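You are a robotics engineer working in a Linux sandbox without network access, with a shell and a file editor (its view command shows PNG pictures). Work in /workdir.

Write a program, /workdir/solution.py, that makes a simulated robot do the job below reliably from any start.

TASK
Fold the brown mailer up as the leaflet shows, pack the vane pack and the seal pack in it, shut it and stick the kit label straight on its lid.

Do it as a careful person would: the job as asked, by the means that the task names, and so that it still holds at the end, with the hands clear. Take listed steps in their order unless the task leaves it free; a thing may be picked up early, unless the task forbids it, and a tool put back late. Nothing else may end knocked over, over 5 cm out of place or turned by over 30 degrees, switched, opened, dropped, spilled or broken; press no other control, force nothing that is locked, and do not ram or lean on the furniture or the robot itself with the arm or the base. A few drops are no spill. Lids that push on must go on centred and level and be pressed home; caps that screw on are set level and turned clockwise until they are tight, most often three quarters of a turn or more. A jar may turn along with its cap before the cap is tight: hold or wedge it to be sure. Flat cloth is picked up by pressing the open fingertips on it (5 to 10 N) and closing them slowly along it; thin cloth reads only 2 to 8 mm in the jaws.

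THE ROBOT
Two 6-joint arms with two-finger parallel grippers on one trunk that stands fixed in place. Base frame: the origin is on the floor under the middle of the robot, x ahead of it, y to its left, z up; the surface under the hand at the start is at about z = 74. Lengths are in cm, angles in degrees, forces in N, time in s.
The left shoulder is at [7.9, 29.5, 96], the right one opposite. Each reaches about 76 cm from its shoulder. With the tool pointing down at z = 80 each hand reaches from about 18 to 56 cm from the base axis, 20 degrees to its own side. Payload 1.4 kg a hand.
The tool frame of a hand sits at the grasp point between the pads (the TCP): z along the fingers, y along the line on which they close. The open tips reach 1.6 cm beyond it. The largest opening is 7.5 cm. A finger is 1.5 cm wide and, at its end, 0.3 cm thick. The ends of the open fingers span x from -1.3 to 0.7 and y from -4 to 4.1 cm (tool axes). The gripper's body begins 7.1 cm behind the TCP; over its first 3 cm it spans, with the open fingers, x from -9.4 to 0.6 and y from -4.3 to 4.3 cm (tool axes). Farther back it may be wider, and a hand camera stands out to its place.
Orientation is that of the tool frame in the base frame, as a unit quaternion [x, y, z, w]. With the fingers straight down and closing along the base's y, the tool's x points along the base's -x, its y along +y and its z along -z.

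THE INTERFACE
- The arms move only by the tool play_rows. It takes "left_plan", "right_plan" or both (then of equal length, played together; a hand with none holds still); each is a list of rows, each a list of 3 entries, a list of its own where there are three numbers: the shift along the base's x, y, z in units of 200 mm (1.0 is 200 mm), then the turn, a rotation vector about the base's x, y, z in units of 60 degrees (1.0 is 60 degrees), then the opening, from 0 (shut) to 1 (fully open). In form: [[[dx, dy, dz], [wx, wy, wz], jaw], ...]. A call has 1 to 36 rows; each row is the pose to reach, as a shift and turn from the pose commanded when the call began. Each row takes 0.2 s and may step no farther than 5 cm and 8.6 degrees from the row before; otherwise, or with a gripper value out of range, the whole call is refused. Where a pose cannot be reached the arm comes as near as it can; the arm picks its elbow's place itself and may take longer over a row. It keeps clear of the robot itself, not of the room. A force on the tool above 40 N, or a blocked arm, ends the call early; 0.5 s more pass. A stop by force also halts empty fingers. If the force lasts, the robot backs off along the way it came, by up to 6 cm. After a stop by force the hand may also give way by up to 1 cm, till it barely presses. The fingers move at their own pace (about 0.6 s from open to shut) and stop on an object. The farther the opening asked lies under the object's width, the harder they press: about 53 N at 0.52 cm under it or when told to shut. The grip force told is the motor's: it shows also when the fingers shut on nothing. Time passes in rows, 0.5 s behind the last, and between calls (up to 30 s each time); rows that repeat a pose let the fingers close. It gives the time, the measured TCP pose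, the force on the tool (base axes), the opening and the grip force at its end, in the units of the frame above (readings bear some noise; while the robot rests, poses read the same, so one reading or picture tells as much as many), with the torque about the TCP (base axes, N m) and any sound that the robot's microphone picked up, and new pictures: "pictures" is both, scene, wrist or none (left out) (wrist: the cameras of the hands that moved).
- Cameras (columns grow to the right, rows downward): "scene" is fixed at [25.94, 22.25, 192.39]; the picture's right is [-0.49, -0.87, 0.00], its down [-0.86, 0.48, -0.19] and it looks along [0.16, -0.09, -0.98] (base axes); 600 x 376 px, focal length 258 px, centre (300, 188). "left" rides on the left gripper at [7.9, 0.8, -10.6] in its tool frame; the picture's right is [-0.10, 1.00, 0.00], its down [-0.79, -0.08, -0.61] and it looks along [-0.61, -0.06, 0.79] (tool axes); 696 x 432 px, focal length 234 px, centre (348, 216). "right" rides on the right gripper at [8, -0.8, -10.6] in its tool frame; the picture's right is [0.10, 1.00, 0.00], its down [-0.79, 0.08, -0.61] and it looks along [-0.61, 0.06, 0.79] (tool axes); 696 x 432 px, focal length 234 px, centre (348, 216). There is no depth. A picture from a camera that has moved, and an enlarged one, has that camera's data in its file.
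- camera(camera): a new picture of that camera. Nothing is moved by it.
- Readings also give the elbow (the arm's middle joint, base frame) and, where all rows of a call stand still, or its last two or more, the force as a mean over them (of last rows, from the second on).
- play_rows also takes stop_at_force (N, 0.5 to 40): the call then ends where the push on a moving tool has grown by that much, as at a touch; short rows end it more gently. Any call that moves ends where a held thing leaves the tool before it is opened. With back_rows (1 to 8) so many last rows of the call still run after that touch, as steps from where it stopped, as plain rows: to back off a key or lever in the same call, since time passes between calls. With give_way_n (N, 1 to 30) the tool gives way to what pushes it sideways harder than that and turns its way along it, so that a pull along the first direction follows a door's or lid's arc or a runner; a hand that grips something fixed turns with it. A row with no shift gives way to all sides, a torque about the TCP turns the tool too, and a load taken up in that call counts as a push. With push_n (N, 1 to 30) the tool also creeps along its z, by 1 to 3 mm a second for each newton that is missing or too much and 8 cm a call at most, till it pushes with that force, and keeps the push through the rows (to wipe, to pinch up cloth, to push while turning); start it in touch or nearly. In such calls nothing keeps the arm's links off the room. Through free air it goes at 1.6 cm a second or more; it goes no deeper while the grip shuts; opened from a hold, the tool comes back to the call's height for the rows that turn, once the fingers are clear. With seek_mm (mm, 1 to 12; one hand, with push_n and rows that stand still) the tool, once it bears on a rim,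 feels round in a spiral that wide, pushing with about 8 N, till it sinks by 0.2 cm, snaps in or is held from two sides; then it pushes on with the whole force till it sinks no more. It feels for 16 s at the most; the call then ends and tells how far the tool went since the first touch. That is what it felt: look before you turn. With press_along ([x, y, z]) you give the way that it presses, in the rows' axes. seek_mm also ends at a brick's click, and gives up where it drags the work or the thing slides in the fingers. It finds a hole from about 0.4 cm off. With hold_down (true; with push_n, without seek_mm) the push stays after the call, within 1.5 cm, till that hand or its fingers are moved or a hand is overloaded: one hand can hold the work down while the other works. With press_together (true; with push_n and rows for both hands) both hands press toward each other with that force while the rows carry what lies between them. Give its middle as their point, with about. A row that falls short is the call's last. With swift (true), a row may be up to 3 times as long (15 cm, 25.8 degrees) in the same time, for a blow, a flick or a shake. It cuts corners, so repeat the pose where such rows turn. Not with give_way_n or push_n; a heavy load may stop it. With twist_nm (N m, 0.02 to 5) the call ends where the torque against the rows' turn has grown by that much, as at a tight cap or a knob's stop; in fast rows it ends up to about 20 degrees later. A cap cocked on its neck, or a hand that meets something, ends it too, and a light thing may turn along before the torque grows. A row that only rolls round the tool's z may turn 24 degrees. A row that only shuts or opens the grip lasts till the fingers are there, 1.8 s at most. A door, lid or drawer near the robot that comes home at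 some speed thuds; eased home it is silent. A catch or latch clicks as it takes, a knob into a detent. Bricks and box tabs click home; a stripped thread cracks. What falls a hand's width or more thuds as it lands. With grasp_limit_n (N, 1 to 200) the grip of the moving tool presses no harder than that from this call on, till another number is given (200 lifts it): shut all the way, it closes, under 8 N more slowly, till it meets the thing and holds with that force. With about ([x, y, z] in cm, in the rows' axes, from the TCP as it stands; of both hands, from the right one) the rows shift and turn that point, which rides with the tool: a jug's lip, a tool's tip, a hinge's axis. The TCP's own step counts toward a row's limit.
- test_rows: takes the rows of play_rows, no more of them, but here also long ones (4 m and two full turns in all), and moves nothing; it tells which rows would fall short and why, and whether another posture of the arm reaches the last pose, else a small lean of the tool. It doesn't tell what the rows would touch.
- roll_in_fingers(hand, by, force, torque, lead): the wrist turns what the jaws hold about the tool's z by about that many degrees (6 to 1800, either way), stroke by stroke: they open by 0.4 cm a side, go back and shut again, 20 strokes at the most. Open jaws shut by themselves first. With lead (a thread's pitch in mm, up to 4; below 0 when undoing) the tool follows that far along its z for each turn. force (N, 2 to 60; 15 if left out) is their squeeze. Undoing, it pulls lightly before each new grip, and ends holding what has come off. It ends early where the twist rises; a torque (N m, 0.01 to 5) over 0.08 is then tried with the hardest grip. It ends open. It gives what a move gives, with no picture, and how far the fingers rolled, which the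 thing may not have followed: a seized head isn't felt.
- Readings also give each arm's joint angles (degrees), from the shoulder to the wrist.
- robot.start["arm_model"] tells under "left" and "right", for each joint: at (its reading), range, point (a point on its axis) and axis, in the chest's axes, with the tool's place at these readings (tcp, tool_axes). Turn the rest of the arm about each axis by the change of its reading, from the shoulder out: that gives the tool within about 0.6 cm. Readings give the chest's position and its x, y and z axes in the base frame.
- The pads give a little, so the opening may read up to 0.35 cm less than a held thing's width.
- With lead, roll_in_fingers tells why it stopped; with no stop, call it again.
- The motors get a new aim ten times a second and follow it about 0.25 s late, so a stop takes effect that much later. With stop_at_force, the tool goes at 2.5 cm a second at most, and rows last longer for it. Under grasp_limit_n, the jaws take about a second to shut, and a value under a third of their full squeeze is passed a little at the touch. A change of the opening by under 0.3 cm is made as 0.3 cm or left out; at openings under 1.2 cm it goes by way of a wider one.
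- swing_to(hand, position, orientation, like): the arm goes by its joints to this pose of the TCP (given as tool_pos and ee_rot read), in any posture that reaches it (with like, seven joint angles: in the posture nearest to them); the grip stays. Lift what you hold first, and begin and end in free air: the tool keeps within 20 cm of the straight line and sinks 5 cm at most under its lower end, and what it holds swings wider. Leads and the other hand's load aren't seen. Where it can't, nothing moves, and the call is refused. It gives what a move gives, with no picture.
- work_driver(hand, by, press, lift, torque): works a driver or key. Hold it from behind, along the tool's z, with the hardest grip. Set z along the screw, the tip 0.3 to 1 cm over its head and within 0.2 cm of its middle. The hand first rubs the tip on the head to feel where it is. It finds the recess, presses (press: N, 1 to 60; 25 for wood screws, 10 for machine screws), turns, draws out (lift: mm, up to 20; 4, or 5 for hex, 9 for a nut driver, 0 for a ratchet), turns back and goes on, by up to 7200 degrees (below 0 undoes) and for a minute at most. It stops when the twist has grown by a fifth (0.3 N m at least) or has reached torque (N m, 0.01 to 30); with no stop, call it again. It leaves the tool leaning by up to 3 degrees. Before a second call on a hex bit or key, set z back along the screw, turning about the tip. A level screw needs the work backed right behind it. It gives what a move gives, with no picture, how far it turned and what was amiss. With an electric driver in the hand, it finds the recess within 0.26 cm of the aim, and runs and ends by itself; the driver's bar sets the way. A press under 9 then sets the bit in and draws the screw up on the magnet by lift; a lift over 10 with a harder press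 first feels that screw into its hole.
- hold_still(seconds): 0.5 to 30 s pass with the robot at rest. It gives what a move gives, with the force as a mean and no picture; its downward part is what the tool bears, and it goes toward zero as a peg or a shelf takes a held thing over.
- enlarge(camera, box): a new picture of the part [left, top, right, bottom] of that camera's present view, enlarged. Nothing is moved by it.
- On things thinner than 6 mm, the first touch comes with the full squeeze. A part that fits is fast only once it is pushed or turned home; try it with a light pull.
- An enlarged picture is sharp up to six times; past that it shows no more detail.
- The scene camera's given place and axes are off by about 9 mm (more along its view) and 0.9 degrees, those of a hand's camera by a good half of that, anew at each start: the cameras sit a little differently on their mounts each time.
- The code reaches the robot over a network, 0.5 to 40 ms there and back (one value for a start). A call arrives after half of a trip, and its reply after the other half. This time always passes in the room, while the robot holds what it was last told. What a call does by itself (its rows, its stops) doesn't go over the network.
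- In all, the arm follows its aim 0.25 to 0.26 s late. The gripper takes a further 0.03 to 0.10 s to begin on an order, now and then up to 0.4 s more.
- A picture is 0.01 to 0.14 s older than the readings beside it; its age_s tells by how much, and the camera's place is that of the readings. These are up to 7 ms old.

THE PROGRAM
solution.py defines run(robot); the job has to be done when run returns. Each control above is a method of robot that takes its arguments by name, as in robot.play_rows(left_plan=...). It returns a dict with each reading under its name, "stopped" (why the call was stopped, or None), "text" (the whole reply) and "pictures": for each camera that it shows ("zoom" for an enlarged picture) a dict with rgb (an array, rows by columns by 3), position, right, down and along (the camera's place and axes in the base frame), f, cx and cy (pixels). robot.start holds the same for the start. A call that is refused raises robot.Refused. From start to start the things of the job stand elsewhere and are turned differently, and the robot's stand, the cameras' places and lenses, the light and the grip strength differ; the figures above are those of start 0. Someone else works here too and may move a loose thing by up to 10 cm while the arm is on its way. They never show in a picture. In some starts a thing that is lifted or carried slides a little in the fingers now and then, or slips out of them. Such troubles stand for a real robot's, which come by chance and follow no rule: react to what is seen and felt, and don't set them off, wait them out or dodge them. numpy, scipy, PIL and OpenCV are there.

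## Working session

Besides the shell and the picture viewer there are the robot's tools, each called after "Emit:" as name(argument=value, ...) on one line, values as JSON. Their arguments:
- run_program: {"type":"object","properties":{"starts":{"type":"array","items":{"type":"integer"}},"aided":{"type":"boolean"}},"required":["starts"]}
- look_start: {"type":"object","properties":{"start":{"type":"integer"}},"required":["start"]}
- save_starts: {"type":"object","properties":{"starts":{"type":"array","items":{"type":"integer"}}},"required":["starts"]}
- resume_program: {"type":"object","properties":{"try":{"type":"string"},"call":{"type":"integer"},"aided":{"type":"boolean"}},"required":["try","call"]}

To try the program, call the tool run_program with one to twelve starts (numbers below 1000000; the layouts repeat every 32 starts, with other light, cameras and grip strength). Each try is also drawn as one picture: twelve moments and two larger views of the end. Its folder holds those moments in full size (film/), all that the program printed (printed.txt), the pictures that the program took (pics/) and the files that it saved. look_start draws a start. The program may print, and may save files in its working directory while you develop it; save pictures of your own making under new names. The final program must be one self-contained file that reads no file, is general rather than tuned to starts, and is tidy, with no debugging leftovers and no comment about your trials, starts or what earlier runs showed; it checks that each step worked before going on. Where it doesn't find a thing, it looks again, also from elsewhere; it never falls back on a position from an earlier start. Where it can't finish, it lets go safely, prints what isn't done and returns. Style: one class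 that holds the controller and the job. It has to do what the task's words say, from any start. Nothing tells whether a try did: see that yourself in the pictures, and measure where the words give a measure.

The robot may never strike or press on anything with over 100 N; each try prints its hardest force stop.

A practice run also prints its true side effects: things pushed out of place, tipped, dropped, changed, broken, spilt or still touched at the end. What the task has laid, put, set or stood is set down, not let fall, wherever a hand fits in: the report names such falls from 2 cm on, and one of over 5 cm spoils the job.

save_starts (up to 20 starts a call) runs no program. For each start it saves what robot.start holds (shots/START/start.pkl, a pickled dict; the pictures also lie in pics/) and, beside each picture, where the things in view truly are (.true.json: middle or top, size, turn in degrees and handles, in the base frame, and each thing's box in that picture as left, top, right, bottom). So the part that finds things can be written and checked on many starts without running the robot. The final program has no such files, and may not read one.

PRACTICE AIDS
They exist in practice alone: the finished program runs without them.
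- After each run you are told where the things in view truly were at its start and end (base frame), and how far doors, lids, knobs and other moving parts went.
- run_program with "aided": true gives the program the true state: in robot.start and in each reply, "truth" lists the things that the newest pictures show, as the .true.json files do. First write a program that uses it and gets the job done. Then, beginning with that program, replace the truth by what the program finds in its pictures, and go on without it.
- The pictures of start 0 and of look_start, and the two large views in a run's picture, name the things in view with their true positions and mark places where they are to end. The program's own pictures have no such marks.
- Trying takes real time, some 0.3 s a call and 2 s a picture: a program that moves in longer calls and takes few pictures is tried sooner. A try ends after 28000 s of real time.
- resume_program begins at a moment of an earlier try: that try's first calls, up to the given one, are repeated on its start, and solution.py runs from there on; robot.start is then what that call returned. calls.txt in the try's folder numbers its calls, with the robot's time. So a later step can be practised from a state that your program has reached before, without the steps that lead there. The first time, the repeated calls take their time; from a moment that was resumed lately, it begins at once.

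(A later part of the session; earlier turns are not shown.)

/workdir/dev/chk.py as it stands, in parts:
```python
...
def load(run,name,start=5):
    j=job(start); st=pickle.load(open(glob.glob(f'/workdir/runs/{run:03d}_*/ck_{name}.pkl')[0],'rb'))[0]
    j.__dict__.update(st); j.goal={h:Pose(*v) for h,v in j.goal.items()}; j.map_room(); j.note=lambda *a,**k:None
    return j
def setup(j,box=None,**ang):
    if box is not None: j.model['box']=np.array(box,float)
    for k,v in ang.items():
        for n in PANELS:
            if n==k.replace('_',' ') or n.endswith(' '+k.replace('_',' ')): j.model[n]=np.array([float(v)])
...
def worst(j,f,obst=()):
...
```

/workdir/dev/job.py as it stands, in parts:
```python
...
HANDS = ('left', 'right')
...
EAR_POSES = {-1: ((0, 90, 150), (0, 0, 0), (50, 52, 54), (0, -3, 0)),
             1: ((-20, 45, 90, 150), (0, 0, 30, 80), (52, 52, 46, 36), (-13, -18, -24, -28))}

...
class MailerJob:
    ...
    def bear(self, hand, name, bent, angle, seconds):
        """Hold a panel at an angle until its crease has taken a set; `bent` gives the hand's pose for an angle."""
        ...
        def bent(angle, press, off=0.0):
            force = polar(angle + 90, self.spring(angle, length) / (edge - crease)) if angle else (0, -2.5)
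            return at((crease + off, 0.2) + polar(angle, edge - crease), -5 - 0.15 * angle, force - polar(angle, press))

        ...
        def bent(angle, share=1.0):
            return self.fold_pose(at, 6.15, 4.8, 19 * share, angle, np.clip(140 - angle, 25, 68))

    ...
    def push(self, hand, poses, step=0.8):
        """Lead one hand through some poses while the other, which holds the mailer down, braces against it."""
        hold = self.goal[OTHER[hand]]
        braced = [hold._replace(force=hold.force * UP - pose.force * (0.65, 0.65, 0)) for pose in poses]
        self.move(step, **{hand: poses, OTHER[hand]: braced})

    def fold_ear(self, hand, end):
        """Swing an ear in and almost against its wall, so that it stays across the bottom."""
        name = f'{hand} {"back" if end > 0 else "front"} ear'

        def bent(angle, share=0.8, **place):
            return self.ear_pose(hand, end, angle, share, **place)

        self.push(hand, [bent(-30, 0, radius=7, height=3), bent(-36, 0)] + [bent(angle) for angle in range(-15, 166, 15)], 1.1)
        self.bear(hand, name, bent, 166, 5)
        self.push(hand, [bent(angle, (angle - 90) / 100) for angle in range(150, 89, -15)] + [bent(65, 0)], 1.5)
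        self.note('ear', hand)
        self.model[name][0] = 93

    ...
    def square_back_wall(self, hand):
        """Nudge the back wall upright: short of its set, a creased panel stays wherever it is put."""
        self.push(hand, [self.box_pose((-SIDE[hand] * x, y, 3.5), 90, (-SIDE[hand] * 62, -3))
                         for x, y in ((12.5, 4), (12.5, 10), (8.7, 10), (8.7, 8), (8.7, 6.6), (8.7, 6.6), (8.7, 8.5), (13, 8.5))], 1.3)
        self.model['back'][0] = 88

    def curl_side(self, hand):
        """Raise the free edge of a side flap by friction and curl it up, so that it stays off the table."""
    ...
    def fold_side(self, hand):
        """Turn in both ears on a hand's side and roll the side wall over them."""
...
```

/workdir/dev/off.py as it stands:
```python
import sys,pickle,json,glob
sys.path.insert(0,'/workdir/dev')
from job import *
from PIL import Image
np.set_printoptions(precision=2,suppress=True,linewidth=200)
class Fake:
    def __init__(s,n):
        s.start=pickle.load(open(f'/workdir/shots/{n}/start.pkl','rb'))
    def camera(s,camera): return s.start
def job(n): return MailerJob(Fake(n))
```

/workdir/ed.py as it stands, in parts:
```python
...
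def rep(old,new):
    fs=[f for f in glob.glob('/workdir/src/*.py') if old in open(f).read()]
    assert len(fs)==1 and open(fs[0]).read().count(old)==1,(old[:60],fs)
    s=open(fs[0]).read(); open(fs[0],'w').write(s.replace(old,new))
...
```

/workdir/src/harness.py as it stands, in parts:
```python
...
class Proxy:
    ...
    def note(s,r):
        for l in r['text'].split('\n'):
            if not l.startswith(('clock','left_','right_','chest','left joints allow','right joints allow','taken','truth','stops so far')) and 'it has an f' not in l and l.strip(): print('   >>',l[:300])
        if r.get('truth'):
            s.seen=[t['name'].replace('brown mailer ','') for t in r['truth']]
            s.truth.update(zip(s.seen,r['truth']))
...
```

```bash
cd /workdir && cat src/e_slide.py src/f_packs.py src/harness.py mk.py dev/x17.py dev/chk.py; cat /tmp/c.py
```

```text
    # ------------------------------------------------------------------ sliding the mailer

    def is_flat(self, name):
        return all(self.model[part][0] < 5 for part in lineage(name))

    def look(self, *hands):
        """Fit the box's place, and the lean of the lid, anew; return how far the box was off."""
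        before = self.model['box'].copy()
        flat = [name for name in PANELS if self.is_flat(name)]
        pictures = [self.picture('scene', self.box_frame()[0], 66)] + [self.picture(hand) for hand in hands]
        self.matched = self.fit(pictures, {'box': (1, 1, 3)}, (2.0, 1.0, 0.5, 0.3), flat)
        if 'back' not in flat:
            self.fit(pictures, {'back': 8}, (3, 2, 1, 0.5))
        return np.linalg.norm((self.model['box'] - before) * (1, 1, 0.2))

    def card_points(self):
        """Points all over the mailer as it stands."""
        return self.placed(self.panel_frames(), *self.surface)

    def card_room(self, boxes):
        """How far the mailer would be from other things at each of an array of places (x, y, yaw)."""
        local = self.in_box(self.placed(self.panel_frames(), self.edges[0][::3], self.edges[2][::3]))
        flat = (boxes[..., 0] + 1j * boxes[..., 1])[..., None] + \
            np.exp(1j * np.radians(boxes[..., 2:])) * (local[:, 0] + 1j * local[:, 1])
        return self.room_at(np.stack([flat.real, flat.imag, np.broadcast_to(local[:, 2] + TABLE, flat.shape)], -1)).min(-1)

    def next_stop(self, goal):
        """The end of the next straight slide on the best way for the mailer to a goal."""
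        pitch, middle = np.array([2, 2, 7.5]), np.array([8, 16, 0])
        cells = np.moveaxis(np.indices((17, 33, 48)), 0, -1)
        boxes = goal + (cells - middle) * pitch
        remote = np.maximum(np.abs(boxes[..., :2] - (39, 0)) - (5, 9), 0).sum(-1)
        toll = 1 + 6 * np.maximum(2.5 - self.card_room(boxes), 0) ** 2 + (remote / 5) ** 2
        to_go = np.full(toll.shape, np.inf)
        to_go[tuple(middle)] = 0
        cross = np.abs(np.indices((3, 3, 3)) - 1).sum(0) <= 1
        for _ in range(90):
            to_go = np.minimum(to_go, toll + minimum_filter(to_go, footprint=cross, mode='wrap'))
        moves = boxes - self.model['box']
        moves[..., 2] = wrap(moves[..., 2])
        near = np.abs(moves[..., 2]) <= 55
        start = (self.model['box'] - goal) / pitch + middle
        line = start + np.linspace(0.1, 1, 12)[:, None, None] * moves[near] / pitch
        effort = map_coordinates(toll, np.moveaxis(line, -1, 0), order=1, mode='grid-wrap').mean(0)
        return self.model['box'] + moves[near][(to_go[near] + (effort - 0.6) * np.abs(moves[near] / pitch).sum(1)).argmin()]

    def press_poses(self, hand, box):
        """For spots on the flat card, the easiest way to press there while the box goes to a place.

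        Each is (ease, the pose now, the pose at the end).
        """
        origin, axes = self.box_frame()
        spots = [(x * way, y) for x, y in PRESS_SPOTS for way in (-1, 1)]
        options = []
        for spot in spots:
            tip, ways = origin + axes @ (*spot, CARD), []
            home = heading(self.mount[hand] - tip)
            for roll, aside, lean in ((0, -25, 20), (0, -10, 34), (-35, -10, 34), (0, -60, 25), (-35, 30, 25), (35, 30, 25)):
                first = self.pose(tip, tool_axes(roll * SIDE[hand], polar(home + aside * SIDE[hand], lean)))
                last = self.pose(self.tip_of(self.carried(first, box)), first.axes)
                ease = min(self.ease(hand, first), self.ease(hand, last), 2 - 0.01 * len(ways))
                ways.append((ease, first, last))
            options.append(max(ways, key=lambda way: way[0]))
        return options

    def press_pair(self, box):
        """The best two poses, left and right, in which to slide the mailer to a place, and their ease."""
        options = [[(ease, first, [self.balls(hand, pose) for pose in (first, last)])
                    for ease, first, last in self.press_poses(hand, box)] for hand in HANDS]
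        pairs = []
        for left_ease, left, left_balls in options[0]:
            for right_ease, right, right_balls in options[1]:
                ease = min(left_ease, right_ease, *(self.gap(*balls) - 1 for balls in zip(left_balls, right_balls)))
                merit = (ease + 3 * min(ease - 0.8, 0) + 0.2 * min(np.linalg.norm(left.point - right.point), 29)
                         - 0.1 * np.linalg.norm((left.point + right.point) / 2 - self.box_frame()[0]))
                pairs.append((merit, dict(left=left, right=right), ease))
        return max(pairs, key=lambda pair: pair[0])[1:]

    def slide(self, goal):
        """Press a fingertip of each hand on the mailer and slide it straight to a place, or part of the way."""
        for share in (1, 0.65, 0.35):
            box = self.model['box'] + share * (goal - self.model['box'])
            firsts, ease = self.press_pair(box)
            if ease > 0.5:
                break
        self.travel(**{hand: self.shifted(first, 2 * UP) for hand, first in firsts.items()})
        stops, paths = np.linspace(self.model['box'], box, 9), {}
        for hand, first in firsts.items():
            tips = np.array([self.tip_of(self.carried(first, stop)) for stop in stops])
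            ways = np.gradient(tips, axis=0)
            ways /= np.maximum(np.linalg.norm(ways, axis=1, keepdims=True), 0.1)
            paths[hand] = [self.pose(tip, first.axes, force=5.5 * way - 6 * UP) for tip, way in zip(tips, ways)]
        self.move(step=0.6, **{hand: first._replace(force=-6 * UP) for hand, first in firsts.items()})
        self.move(step=1.2, dwell=1, **paths)
        self.move(step=1.2, **{hand: [path[-1]._replace(force=-3 * UP), self.shifted(path[-1], 2 * UP)]
                               for hand, path in paths.items()})
        self.model['box'] = box

    def on_panel(self, name, point):
        """Where a point of the flat blank is now, and the axes of its panel."""
        axes, shift = (frames[list(PANELS).index(name)] for frames in self.panel_frames())
        return shift + axes @ point, axes

    def carry(self, goal):
        """Pinch the upright front wall, or else the flap, and take the mailer to a place, or as far as the hand gets."""
        start, stops = self.model['box'], []
        while len(stops) < 12 and np.linalg.norm(wrap(goal - self.model['box'])) > 1:
            stop = self.next_stop(goal)
            stops += list(np.linspace(self.model['box'], stop, 4)[1:])
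            self.model['box'] = stop
        self.model['box'] = start
        name, spots, way = ('front', (-3, 3), -1) if self.model['front'][0] > 70 else ('flap', (0,), 1)
        options = []
        for hand, x, roll, lean in product(HANDS, spots, (0, 180), (0, -25, 25)):
            tip, axes = self.on_panel(name, (x, 27.2 if way > 0 else -9.8, CARD / 2))
            grip = self.pose(tip, axes @ turn(z=lean) @ turn(x=90 * way) @ turn(z=roll), 0.7)
            over = self.shifted(grip, -4.5 * grip.axes[:, 2])
            path = [self.shifted(self.carried(grip, stop), 0.7 * UP)._replace(jaw=0.0) for stop in stops]
            eases = np.minimum.accumulate([self.ease(hand, pose) for pose in [over, grip] + path])
            count = (eases[2:] > 1).sum()
            options.append((count + 0.1 * min(eases[count + 1], 5), hand, over, grip, path[:count]))
        _, hand, over, grip, path = max(options, key=lambda option: option[0])
        if not path:
            raise RuntimeError('the mailer is out of reach')
        self.travel(**{hand: over, OTHER[hand]: self.home(OTHER[hand])})
        self.move(**{hand: [grip, grip._replace(jaw=0.0)]}, dwell=4)
        self.move(step=1.5, dwell=2, **{hand: [self.shifted(self.goal[hand], 0.7 * UP)] + path + [self.shifted(path[-1], -0.7 * UP)]})
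        self.model['box'] = stops[len(path) - 1]
        self.move(dwell=2, **{hand: self.goal[hand]._replace(jaw=0.7)})
        self.withdraw(hand, 4.5)
        self.park(hand)

    def slide_to(self, goal):
        """Bring the mailer to a place (x, y, yaw), clear of the other things."""
        for _ in range(10):
            miss = goal - self.model['box']
            if np.linalg.norm(miss[:2]) < 1.2 and abs(wrap(miss[2])) < 4:
                return
            if self.is_flat('back'):
                self.slide(self.next_stop(goal))
            else:
                self.carry(goal)
            self.look()
        raise RuntimeError('the mailer does not follow the fingers')

    def rehearse(self, moves):
        """The (hand, pose) pairs that a function would lead the hands through, without moving them."""
        goal, model, self.rehearsal = dict(self.goal), deepcopy(self.model), []
        moves()
        poses, self.goal, self.model, self.rehearsal = self.rehearsal, goal, model, None
        return poses

    def best_place(self, moves, usual):
        """The place near the usual one where the mailer has room and some moves can be made; None if it is there."""
        poses = self.rehearse(moves)

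        def ease_at(box, least):
            ease = self.card_room(box) - 0.5
            for index, (hand, pose) in enumerate(poses):
                if ease <= least:
                    poses.insert(0, poses.pop(max(index - 1, 0)))
                    break
                ease = min(ease, self.ease(hand, self.carried(pose, box)))
            return ease

        here = self.model['box']
        if abs(wrap(here[2] - usual[2])) < 35 and ease_at(here, 1) > 1:
            return None
        shifts = np.stack(np.meshgrid(range(-8, 9, 2), range(-10, 25, 2), range(-30, 31, 6)), -1).reshape(-1, 3)
        best, best_ease = usual, -9
        for shift in shifts[np.linalg.norm(shifts * (1, 0.8, 0.4), axis=1).argsort()]:
            ease = ease_at(usual + shift, best_ease + 0.2)
            if ease > best_ease + 0.2:
                best, best_ease = usual + shift, ease
            if best_ease > 2.2:
                break
        print('place', best, best_ease)
        return best if best_ease > ease_at(here, -9) + 0.5 else None

    def arrange(self, moves, usual):
        """Slide the mailer to where some moves can be made."""
        place = self.best_place(moves, np.array(usual, float))
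        if place is not None:
            self.slide_to(place)

    # ------------------------------------------------------------------ the packs

    def pack_pose(self, place, lean, height=0.0):
        """The left hand's pose, open across the width of a pack that lies at (x, y, yaw)."""
        return self.pose((*place[:2], TABLE + height + 0.5), turn(z=place[2]) @ tool_axes(0, lean), 1.0)

    def pull_nearer(self, name):
        """Draw a pack toward the left arm with a fingertip on its top."""
        tip = np.array([*self.things[name][:2], TABLE + PACKS[name][2]])
        home = heading(self.mount['left'] - tip)
        axes, pull = tool_axes(home + 180, polar(home, 38)), np.r_[polar(home, 8), 0]
        self.travel(left=self.pose(tip + 2 * UP, axes))
        self.move(step=0.7, left=[self.pose(tip + shift, axes, force=-6 * UP) for shift in (0, pull)]
                  + [self.pose(tip + pull + 3 * UP, axes)])
        self.things[name][:2] += pull[:2]

    def pick_pack(self, name, leans):
        """Grip a pack with one of the leans, the easiest; return that lean."""
        for _ in range(5):
            place = self.things.pop(name)
            self.map_room()
            grips = [(place + (0, 0, flip), lean) for lean in leans for flip in (0, 180)]
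            eases = [min(self.margin('left', self.pack_pose(*grip, height)) for height in (0, 7)) for grip in grips]
            place, lean = grips[np.argmax(np.minimum(eases, 12))]
            self.things[name] = place
            if max(eases) < 2:
                self.pull_nearer(name)
                self.park('left')
                self.find(name)
                continue
            self.travel(left=self.pack_pose(place, lean, 7))
            self.trim('left')
            if not self.spot(name, self.picture('left'), place, 24):
                self.park('left')
                self.find(name)
                continue
            miss = self.things[name] - place
            miss[2] = wrap(miss[2], 180)
            if np.linalg.norm(miss * (1, 1, 0.2)) > 3:
                continue
            grip = self.pack_pose(place + miss, lean)
            self.move(step=1.5, left=[self.shifted(grip, 3 * UP), grip])
            self.move(dwell=4, left=grip._replace(jaw=0.0))
            if abs(self.opening('left') - PACKS[name][1]) < 0.6:
                return lean
            self.move(dwell=2, left=grip)
            self.move(left=self.shifted(grip, 7 * UP))
        raise RuntimeError(f'the {name} cannot be gripped')

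    def set_pack_down(self, name, pose):
        """Carry the gripped pack over, set it down at a pose and let go."""
        pose = pose._replace(jaw=0.0)
        self.move(step=2, left=self.shifted(self.goal['left'], 4 * UP))
        self.travel(4.0, left=self.shifted(pose, 3 * UP))
        self.move(step=0.6, left=self.shifted(pose, -0.1 * UP))
        loose = pose._replace(jaw=(PACKS[name][1] + 1.2) / JAW_SPAN)
        self.move(dwell=3, left=loose)
        self.move(step=2, left=self.shifted(loose, 7 * UP))

    def clear_packs(self):
        """Put the packs aside, so that the blank has room to be turned."""
        for name in sorted(PACKS, key=lambda name: -self.things[name][1]):
            if self.things[name][1] > 50:
                continue
            lean = self.pick_pack(name, [(along, across) for across in (0, -8, 8) for along in (0, -15, 15, -30, 30)])
            del self.things[name]
            self.map_room()
            places = [np.array([x, 54.0, 0]) for x in range(28, 46, 2)]
            place = max(places, key=lambda place: min(self.room_at(np.array([[*place[:2], TABLE]]))[0], 7.5))
            self.things[name] = place
            self.set_pack_down(name, self.pack_pose(place, lean))
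            self.map_room()

# ---- development harness
import sys,pickle,base64,traceback,time
from PIL import Image
np.set_printoptions(precision=2,suppress=True,linewidth=200)
class Proxy:
    def __init__(s,r):
        s._r=r; s.start=r.start; s.Refused=r.Refused; s.n=0; s.truth={}; s.log=[]; s.note(r.start)
    def note(s,r):
        for l in r['text'].split('\n'):
            if not l.startswith(('clock','left_','right_','chest','left joints allow','right joints allow','taken','truth','stops so far')) and 'it has an f' not in l and l.strip(): print('   >>',l[:300])
        if r.get('truth'):
            s.seen=[t['name'].replace('brown mailer ','') for t in r['truth']]
            s.truth.update(zip(s.seen,r['truth']))
    def __getattr__(s,k):
        f=getattr(s._r,k)
        def g(**a):
            r=f(**a); s.n+=1; s.note(r); return r
        return g
TN={'front':'front wall','back':'back wall','lid':'lid','flap':'tuck flap'}
for _s in HANDS:
    TN.update({_s+' front ear':_s+' front ear',_s+' back ear':_s+' back ear',_s+' wing':_s+' lid wing',_s+' outer':_s+' outer wall',_s+' top':_s+' wall top',_s+' inner':_s+' inner wall'})
def short(n): return n if ' ' not in n else ''.join(w[0] for w in n.split())
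def angles(j,names=None):
    r=j.robot
    if not r.truth: return ''
    t=r.truth['brown mailer']
    return ' '.join(f"{short(n)}={r.truth[TN[n]]['now']:.0f}"+('' if TN[n] in r.seen else '?') for n in (names or TN) if TN[n] in r.truth and (names or abs(r.truth[TN[n]]['now'])>1))+f" box {t['centre'][:2]} {t['yaw']} tilt {t['tilt']}"
def show(j,tag='',hands=(),cam='scene',names=None):
    if cam: j.robot.camera(camera=cam)
    print(f"{j.readings['clock']:.0f} #{j.robot.n} {tag}",angles(j,names),*[f"{h[0]} {j.in_box(j.fingertip(h))} want {j.in_box(j.goal[h].point+1.6*j.goal[h].axes[:,2])} F {np.array(j.readings[h+'_contact_force'])@j.box_frame()[1]} w {j.opening(h)}" for h in hands])
def overlay(j,pic,name):
    o=pic['rgb'].copy()
    for c in j.faces()[1::2]:
        rim=np.concatenate([np.linspace(a,b,8) for a,b in zip(c,np.roll(c,-1,0))]); u,d=j.project(pic,rim)
        if (d>1).sum()>1: cv2.polylines(o,[np.round((u[d>1]-.5)*8).astype(np.int32)],True,(255,0,0),1,cv2.LINE_AA,3)
    Image.fromarray(o).save(name)
def checkpoint(j,name):
    j.readings=j.robot.hold_still(seconds=0.5)
    st={k:v for k,v in j.__dict__.items() if k not in('robot','readings','edges','room','surface') and not callable(v)}
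    for k in('goal',): st[k]={h:tuple(p) for h,p in st[k].items()}
    pickle.dump((st,j.robot.n,j.robot.truth),open(f'ck_{name}.pkl','wb')); print(f'CHECKPOINT {name} call {j.robot.n} clock {j.readings["clock"]}')
def run(robot):
    sys.stdout=open('out.txt','w',buffering=1); t0=time.time()
    p=Proxy(robot); j=MailerJob(p); j.note=lambda t,*h,**k: j.rehearsal is None and show(j,t,h,**k)
    if STATE:
        st,p.n,tr=pickle.loads(base64.b64decode(STATE)); p.truth=tr|p.truth; p.seen=[]; j.__dict__.update(st); j.goal={h:Pose(*v) for h,v in j.goal.items()}; j.map_room()
    try: experiment(j)
    except Exception: e=sys.exc_info(); print('EXC',repr(e[1])[:200],[(f.name,f.lineno) for f in traceback.extract_tb(e[2])][1:])
    print('real',round(time.time()-t0),'cpu',round(time.process_time()))
def draw_balls(j,name,pic,hands=HANDS):
    o=cv2.resize(pic['rgb'],None,fx=1.5,fy=1.5,interpolation=cv2.INTER_CUBIC)
    for h in hands:
        c,r=j.balls(h,Pose(*j.true_pose(h,*j.read_pose(h)),j.opening(h)/7.5,None)); u,d=j.project(pic,c)
        for a,b,e in zip(u,d,r):
            if b>3: cv2.circle(o,(int(a[0]*1.5),int(a[1]*1.5)),int(1.5*e*pic['f']/b),(255,0,0),1,cv2.LINE_AA)
    Image.fromarray(o).save(name)
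def view_pose(j,hand,eye,target):
    eye,target=(j.box_frame()[0]+j.box_frame()[1]@v for v in(eye,target))
    al=(target-eye)/np.linalg.norm(target-eye); s=SIDE[hand]
    C=np.column_stack([(-.1*s,1,0),(-.79,-.08*s,-.61),(-.61,-.06*s,.79)]); u,_,v=np.linalg.svd(C); C=u@v
    r=np.cross(al,UP+(1e-3,0,0)); r/=np.linalg.norm(r); card=KDTree(j.card_points()); o=[]
    for a in range(0,360,15):
        R=turn(*a*al)@np.column_stack([r,np.cross(al,r),al])@C.T
        p=Pose(eye-R@(7.9,.8*s,-10.6),R,1.0,np.zeros(3)); c,rr=j.balls(hand,p)
        o.append((min(j.ease(hand,p,card),(c[:,2]-rr).min()-TABLE,j.gap((c,rr),j.balls(OTHER[hand],j.goal[OTHER[hand]]))-4,5)-.002*abs(wrap(a)),a,p))
    e,a,p=max(o,key=lambda t:t[0]); print('view ease',round(e,1),'spin',a); return p
import sys,glob,base64,pickle
s=''.join(open(f).read() for f in sorted(glob.glob('src/[a-y]_*.py')))
open('dev/job.py','w').write(s)
if len(sys.argv)==1: s+=open('src/z_run.py').read()
else:
    st=''
    if len(sys.argv)>2:
        f=glob.glob(f'runs/{int(sys.argv[2]):03d}_*/ck_{sys.argv[3]}.pkl')[0]; b=open(f,'rb').read(); st=base64.b64encode(b).decode(); print('resume',f.split('/')[1],'call',pickle.loads(b)[1])
    s+=open('src/harness.py').read()+f'STATE={st!r}\n'+open('dev/'+sys.argv[1]+'.py').read()
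compile(s,'s','exec'); open('solution.py','w').write(s)
def experiment(j):
    for n in PANELS:
        if 'ear' in n: j.model[n][0]=-16
    hand='left'
    j.arrange(lambda:j.fold_side(hand),(41,0,-90))
    f=j.curl_side
    def g(h):
        if j.rehearsal is None: checkpoint(j,'ears')
        f(h)
    j.curl_side=g
    j.fold_side(hand)
    j.park(); j.look(); j.note('side'); print(j.model['box']); checkpoint(j,hand)
import sys,pickle,glob; sys.path.insert(0,'/workdir/dev')
from off import *
from job import *
np.set_printoptions(precision=2,suppress=True,linewidth=200)
def load(run,name,start=5):
    j=job(start); st=pickle.load(open(glob.glob(f'/workdir/runs/{run:03d}_*/ck_{name}.pkl')[0],'rb'))[0]
    j.__dict__.update(st); j.goal={h:Pose(*v) for h,v in j.goal.items()}; j.map_room(); j.note=lambda *a,**k:None
    return j
def setup(j,box=None,**ang):
    if box is not None: j.model['box']=np.array(box,float)
    for k,v in ang.items():
        for n in PANELS:
            if n==k.replace('_',' ') or n.endswith(' '+k.replace('_',' ')): j.model[n]=np.array([float(v)])
def dense(j,names):
    pts=[];fr=j.panel_frames()
    for i,(n,p) in enumerate(PANELS.items()):
        if n in names:
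            o=np.array(p.outline,np.float32); g=np.stack(np.meshgrid(np.arange(-24,24,.5),np.arange(-14,31,.5)),-1).reshape(-1,2)
            g=[(x,y,.15) for x,y in g if cv2.pointPolygonTest(o,(float(x),float(y)),False)>=0]
            pts.append(np.array(g)@fr[0][i].T+fr[1][i])
    return np.concatenate(pts)
def check(j,f,obst=(),verbose=True):
    seq=j.rehearse(f); cur={}; out=[]
    P=dense(j,obst) if obst else None
    for h,p in seq:
        cur[h]=Pose(*j.forward(h,j.posture(h,p)+j.model[h][:6])[:2],p.jaw,p.force); g=j.gap(*[j.balls(k,cur[k]) for k in HANDS]) if len(cur)==2 else 99
        c,r=j.balls(h,p); o=j.gap((c,r),(P,np.zeros(len(P)))) if obst else 99
        out.append((j.margin(h,p),g,(j.room_at(c)-r).min(),o,(c[6:,2]-r[6:]).min()-TABLE))
        if verbose: print(h[0],j.in_box(j.tip_of(p)),'margin gap room card table',np.array(out[-1]),j.posture(h,p).round())
    return np.min(out,0)
BN=['f1','f2','f3','g1','g2','g3','body','fin','cam','mount','wrist','motor','fa1','fa2','fa3']
def worst(j,f,obst=()):
    seq=j.rehearse(f); cur={}; W={}
    P=dense(j,obst) if obst else None
    def put(k,v,h,p,b=''):
        if k not in W or v<W[k][0]: W[k]=(v,f"{h[0]}{j.in_box(j.tip_of(p)).round().astype(int)}{b}")
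    for h,p in seq:
        cur[h]=Pose(*j.forward(h,j.posture(h,p)+j.model[h][:6])[:2],p.jaw,p.force)
        if len(cur)==2:
            A,B=[j.balls(k,cur[k]) for k in HANDS]; G=np.linalg.norm(A[0][:,None]-B[0],axis=2)-A[1][:,None]-B[1]; i,k=np.unravel_index(G.argmin(),G.shape); put('gap',G.min(),h,p,BN[i]+'/'+BN[k])
        c,r=j.balls(h,p); put('margin',j.margin(h,p),h,p); v=j.room_at(c)-r; put('room',v.min(),h,p,BN[v.argmin()])
        if obst: v=KDTree(P).query(c)[0]-r; put('card_'+h[0],v.min(),h,p,BN[v.argmin()])
        v=c[6:,2]-r[6:]-TABLE; put('table',v.min(),h,p,BN[6+v.argmin()])
    return ' | '.join(f'{k} {v:.1f} {s}' for k,(v,s) in W.items())
def hand_pts(jaw=0):
    P=[]
    for d in np.arange(0,8.8,.7):
        for x in np.arange(0.7,-0.76-0.95*d,-.7):
            for s in(-1,1): P.append((x,s*(jaw*3.75+.3+.21*d),1.6-d))
    for d in (8.7,10.2,11.7):
        for x in np.linspace(-9.4,.6,11):
            for y in np.linspace(-4.6,4.6,9): P.append((x,y,1.6-d))
    for d in (13,15,17):
        for x in np.linspace(-8,-.8,6):
            for y in (-3.5,0,3.5): P.append((x,y,1.6-d))
    return np.array(P)
HP=hand_pts()
def clear(j,h,p,tree):
    c,r=j.balls(h,p); Q=p.point+(HP if p.jaw==0 else hand_pts(p.jaw))@p.axes.T
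    return min(tree.query(Q)[0].min(),(tree.query(c[8:])[0]-r[8:]).min()), min(Q[Q.shape[0]//3:,2].min()-TABLE,(c[8:,2]-r[8:]).min()-TABLE)
import sys; sys.path.insert(0,'/workdir/dev')
from chk import *
import job as J
j=load(70,'front'); P=[]
for b in (75,84,93):
    setup(j,(40,0,-90),back=b); P.append(dense(j,['lid','left wing','right wing']))
tree=KDTree(np.concatenate(P))
def ev(E):
    J.EAR_POSES[1]=E; o=[]
    for a in range(-30,171,10):
        p=j.ear_pose('left',1,a); q=j.ear_pose('left',1,a+12); p=p._replace(point=p.point+j.tip_of(q)-j.tip_of(p))
        c,r=j.balls('left',p)
        o.append((*clear(j,'left',p,tree),j.margin('left',p),(c[:,0]+r).max()))
    return np.array(o)
for E in [J.EAR_POSES[1],((-20,60,100,150),(-10,-10,-10,0),(54,52,45,30),(-12,-25,-35,-45)),((-20,60,100,150),(0,0,0,20),(60,58,50,35),(-10,-24,-36,-42)),((-20,50,100,150),(0,-10,-20,-25),(56,52,42,30),(-10,-26,-36,-42))]:
    o=ev(E); print(E); print(o[:,0].round(1)); print(o[:,1].round(1),o[:,2].min().round(),o[:,3].max().round())
```

```bash
cd /workdir && cat ed.py && python - <<'E'
from ed import *
rep("1: ((-20, 45, 90, 150), (0, 0, 30, 80), (52, 52, 46, 36), (-13, -18, -24, -28))}","1: ((-20, 60, 100, 150), (-10, -10, -10, 0), (54, 52, 45, 30), (-12, -25, -35, -45))}")
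rep("""[bent(angle) for angle in range(-15, 166, 15)], 1.1)
        self.bear(hand, name, bent, 166, 5)
        self.push(hand, [bent(angle, (angle - 90) / 100) for angle in range(150, 89, -15)] + [bent(65, 0)], 1.5)""","""[bent(angle) for angle in range(-15, 151, 15)], 1.1)
        self.bear(hand, name, bent, 156, 10)
        self.push(hand, [bent(angle, (angle - 90) / 100) for angle in range(140, 79, -15)] + [bent(60, 0)], 1.5)""")
rep("""        self.model['back'][0] = 88

    def curl_side""","""        self.note('squared', hand)
        self.model['back'][0] = 88

    def curl_side""")
E
python mk.py x17 70 front; cat > /tmp/d.py <<'E'
import sys; sys.path.insert(0,'/workdir/dev')
from chk import *
j=load(70,'front'); setup(j,(41,0,-90))
for h in HANDS: print(worst(j,lambda:j.fold_side(h),('lid','left wing','right wing')))
E
python /tmp/d.py
```

```text
import glob
def rep(old,new):
    fs=[f for f in glob.glob('/workdir/src/*.py') if old in open(f).read()]
    assert len(fs)==1 and open(fs[0]).read().count(old)==1,(old[:60],fs)
    s=open(fs[0]).read(); open(fs[0],'w').write(s.replace(old,new))
def put(text):
    """replace (or append to file given by last use) methods by name"""
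    import re
    for m in re.finditer(r'(?ms)^((?:    @staticmethod\n)?    def (\w+)\(.*?)(?=^    @staticmethod|^    def |\Z)',text):
        body,name=m.group(1).rstrip()+'\n',m.group(2)
        for f in sorted(glob.glob('/workdir/src/[a-y]_*.py')):
            s=open(f).read(); k=re.search(r'(?ms)^(?:    @staticmethod\n)?    def '+name+r'\(.*?\n(?=\n    @staticmethod|\n    def |\n+    # ---|\n*\Z)',s)
            if k: open(f,'w').write(s[:k.start()]+body+s[k.end():]); break
        else:
            f=put.file; s=open(f).read().rstrip()+'\n\n'+body; open(f,'w').write(s); print('added',name,'to',f)
put.file='/workdir/src/g_fold.py'
def drop(*names):
    import re
    for name in names:
        for f in sorted(glob.glob('/workdir/src/[a-y]_*.py')):
            s=open(f).read(); k=re.search(r'(?ms)^(?:    @staticmethod\n)?    def '+name+r'\(.*?\n(?=\n    @staticmethod|\n    def |\n+    # ---|\n*\Z)',s)
            if k: open(f,'w').write(s[:k.start()].rstrip('\n')+'\n'+s[k.end():]); break
        else: print('no',name)
resume 070_start5 call 238
margin 26.0 l[-13   8   4] | room 0.2 l[-12  10   4]motor | card_r 6.1 r[ 6 -6  4]motor | table 0.7 l[-6  3  1]cam | gap 6.1 l[-8  0  5]g3/fin | card_l 0.4 l[-7 -3  1]fin
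margin 25.4 r[13  8  4] | room -1.9 r[14  8  1]fin | card_l 6.1 l[-6 -6  4]motor | table 0.7 r[6 3 1]cam | gap 8.2 r[8 0 5]motor/motor | card_r 0.4 r[ 7 -3  1]fin
```

Emit:
resume_program(try="070_start5", call=238, aided=true)

```text
start 5: the program ran to its end; ended at 517 s after 70 calls; force stops 0; side effects: none; picture: runs/076_start5/film.png
truly, at the start (base frame, cm): brown mailer middle [38.9, -1.4, 74.1], turned -93.0 degrees; vane pack middle [37.3, 35.7, 74.9], turned -81.0 degrees; brown mailer inside top [39.3, -1.4, 74.3], turned -93.0 degrees; seal pack middle [53.7, 22.4, 74.8], turned 74.0 degrees; kit label middle [55.7, -31.2, 81.5], turned -119.0 degrees; brown mailer right front ear middle [29.1, -13.2, 74.1], turned to -0.0 degrees (shut 90.0, open 0.0); brown mailer right outer wall middle [38.3, -14.4, 74.1], turned to 0.0 degrees (shut 90.0, open 0.0); brown mailer right wall top middle [38.2, -18.0, 74.1], turned to 0.0 degrees (shut 90.0, open 0.0); brown mailer front wall middle [29.6, -0.9, 74.1], turned to 0.0 degrees (shut 90.0, open 0.0); brown mailer right inner wall middle [38.0, -21.5, 74.1], turned to 0.0 degrees (shut 90.0, open 0.0); brown mailer right back ear middle [47.6, -14.0, 74.1], turned to 0.0 degrees (shut 90.0, open 0.0); brown mailer back wall middle [48.3, -1.8, 74.1], turned to -0.0 degrees (shut 90.0, open 0.0); brown mailer left front ear middle [30.2, 11.3, 74.1], turned to -0.0 degrees (shut 90.0, open 0.0); brown mailer left outer wall middle [39.5, 11.7, 74.1], turned to 0.0 degrees (shut 90.0, open 0.0); brown mailer right lid wing middle [57.1, -13.3, 74.1], turned to 0.0 degrees (shut 90.0, open 0.0); brown mailer lid middle [57.5, -2.2, 74.1], turned to -0.0 degrees (shut 90.0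, open 0.0)
truly, at the end (base frame, cm): brown mailer middle [41.9, -4.0, 74.1], turned -92.0 degrees; vane pack middle [28.5, 54.1, 74.9], turned -180.0 degrees; brown mailer inside top [42.3, -4.1, 74.3], turned -92.0 degrees; seal pack middle [39.8, 54.2, 74.8], turned 0.0 degrees; kit label middle [55.7, -31.2, 81.5], turned -119.0 degrees; brown mailer right inner wall middle [41.4, -24.2, 74.2], turned to -0.0 degrees (shut 90.0, open 0.0); brown mailer right front ear middle [34.6, -16.0, 77.2], turned to -15.0 degrees (shut 90.0, open 0.0); brown mailer right wall top middle [41.5, -20.7, 74.2], turned to 0.2 degrees (shut 90.0, open 0.0); brown mailer right lid wing middle [48.7, -15.3, 86.7], turned to 0.1 degrees (shut 90.0, open 0.0); brown mailer right outer wall middle [41.6, -17.1, 74.2], turned to 0.2 degrees (shut 90.0, open 0.0); label feeder middle [58.6, -32.8, 77.7], turned -119.0 degrees; brown mailer right back ear middle [48.8, -16.3, 77.2], turned to -17.8 degrees (shut 90.0, open 0.0); brown mailer left wall top middle [42.3, 10.0, 79.4], turned to 53.4 degrees (shut 90.0, open 0.0); brown mailer left inner wall middle [42.2, 7.3, 81.4], turned to 45.3 degrees (shut 90.0, open 0.0)
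truly, parts that move: brown mailer right front ear turns from 90 (shut) to 0 (open) degrees: -0 at the start, -15.1 to -0 on the way, -15 at the end; brown mailer right outer wall turns from 90 (shut) to 0 (open) degrees: 0 at the start, 0 to 0.3 on the way, 0.2 at the end; brown mailer right wall top turns from 90 (shut) to 0 (open) degrees: 0 at the start, 0 to 0.3 on the way, 0.2 at the end; brown mailer front wall turns from 90 (shut) to 0 (open) degrees: 0 at the start, 0 to 89.9 on the way, 87.5 at the end; brown mailer right inner wall turns from 90 (shut) to 0 (open) degrees: 0 at the start, 0 to 0 on the way, -0 at the end; brown mailer right back ear turns from 90 (shut) to 0 (open) degrees: 0 at the start, -18.2 to 0 on the way, -17.8 at the end; brown mailer back wall turns from 90 (shut) to 0 (open) degrees: -0 at the start, -0 to 89 on the way, 85.7 at the end; brown mailer left front ear turns from 90 (shut) to 0 (open) degrees: -0 at the start, -12.5 to 172 on the way, 89.2 at the end
```

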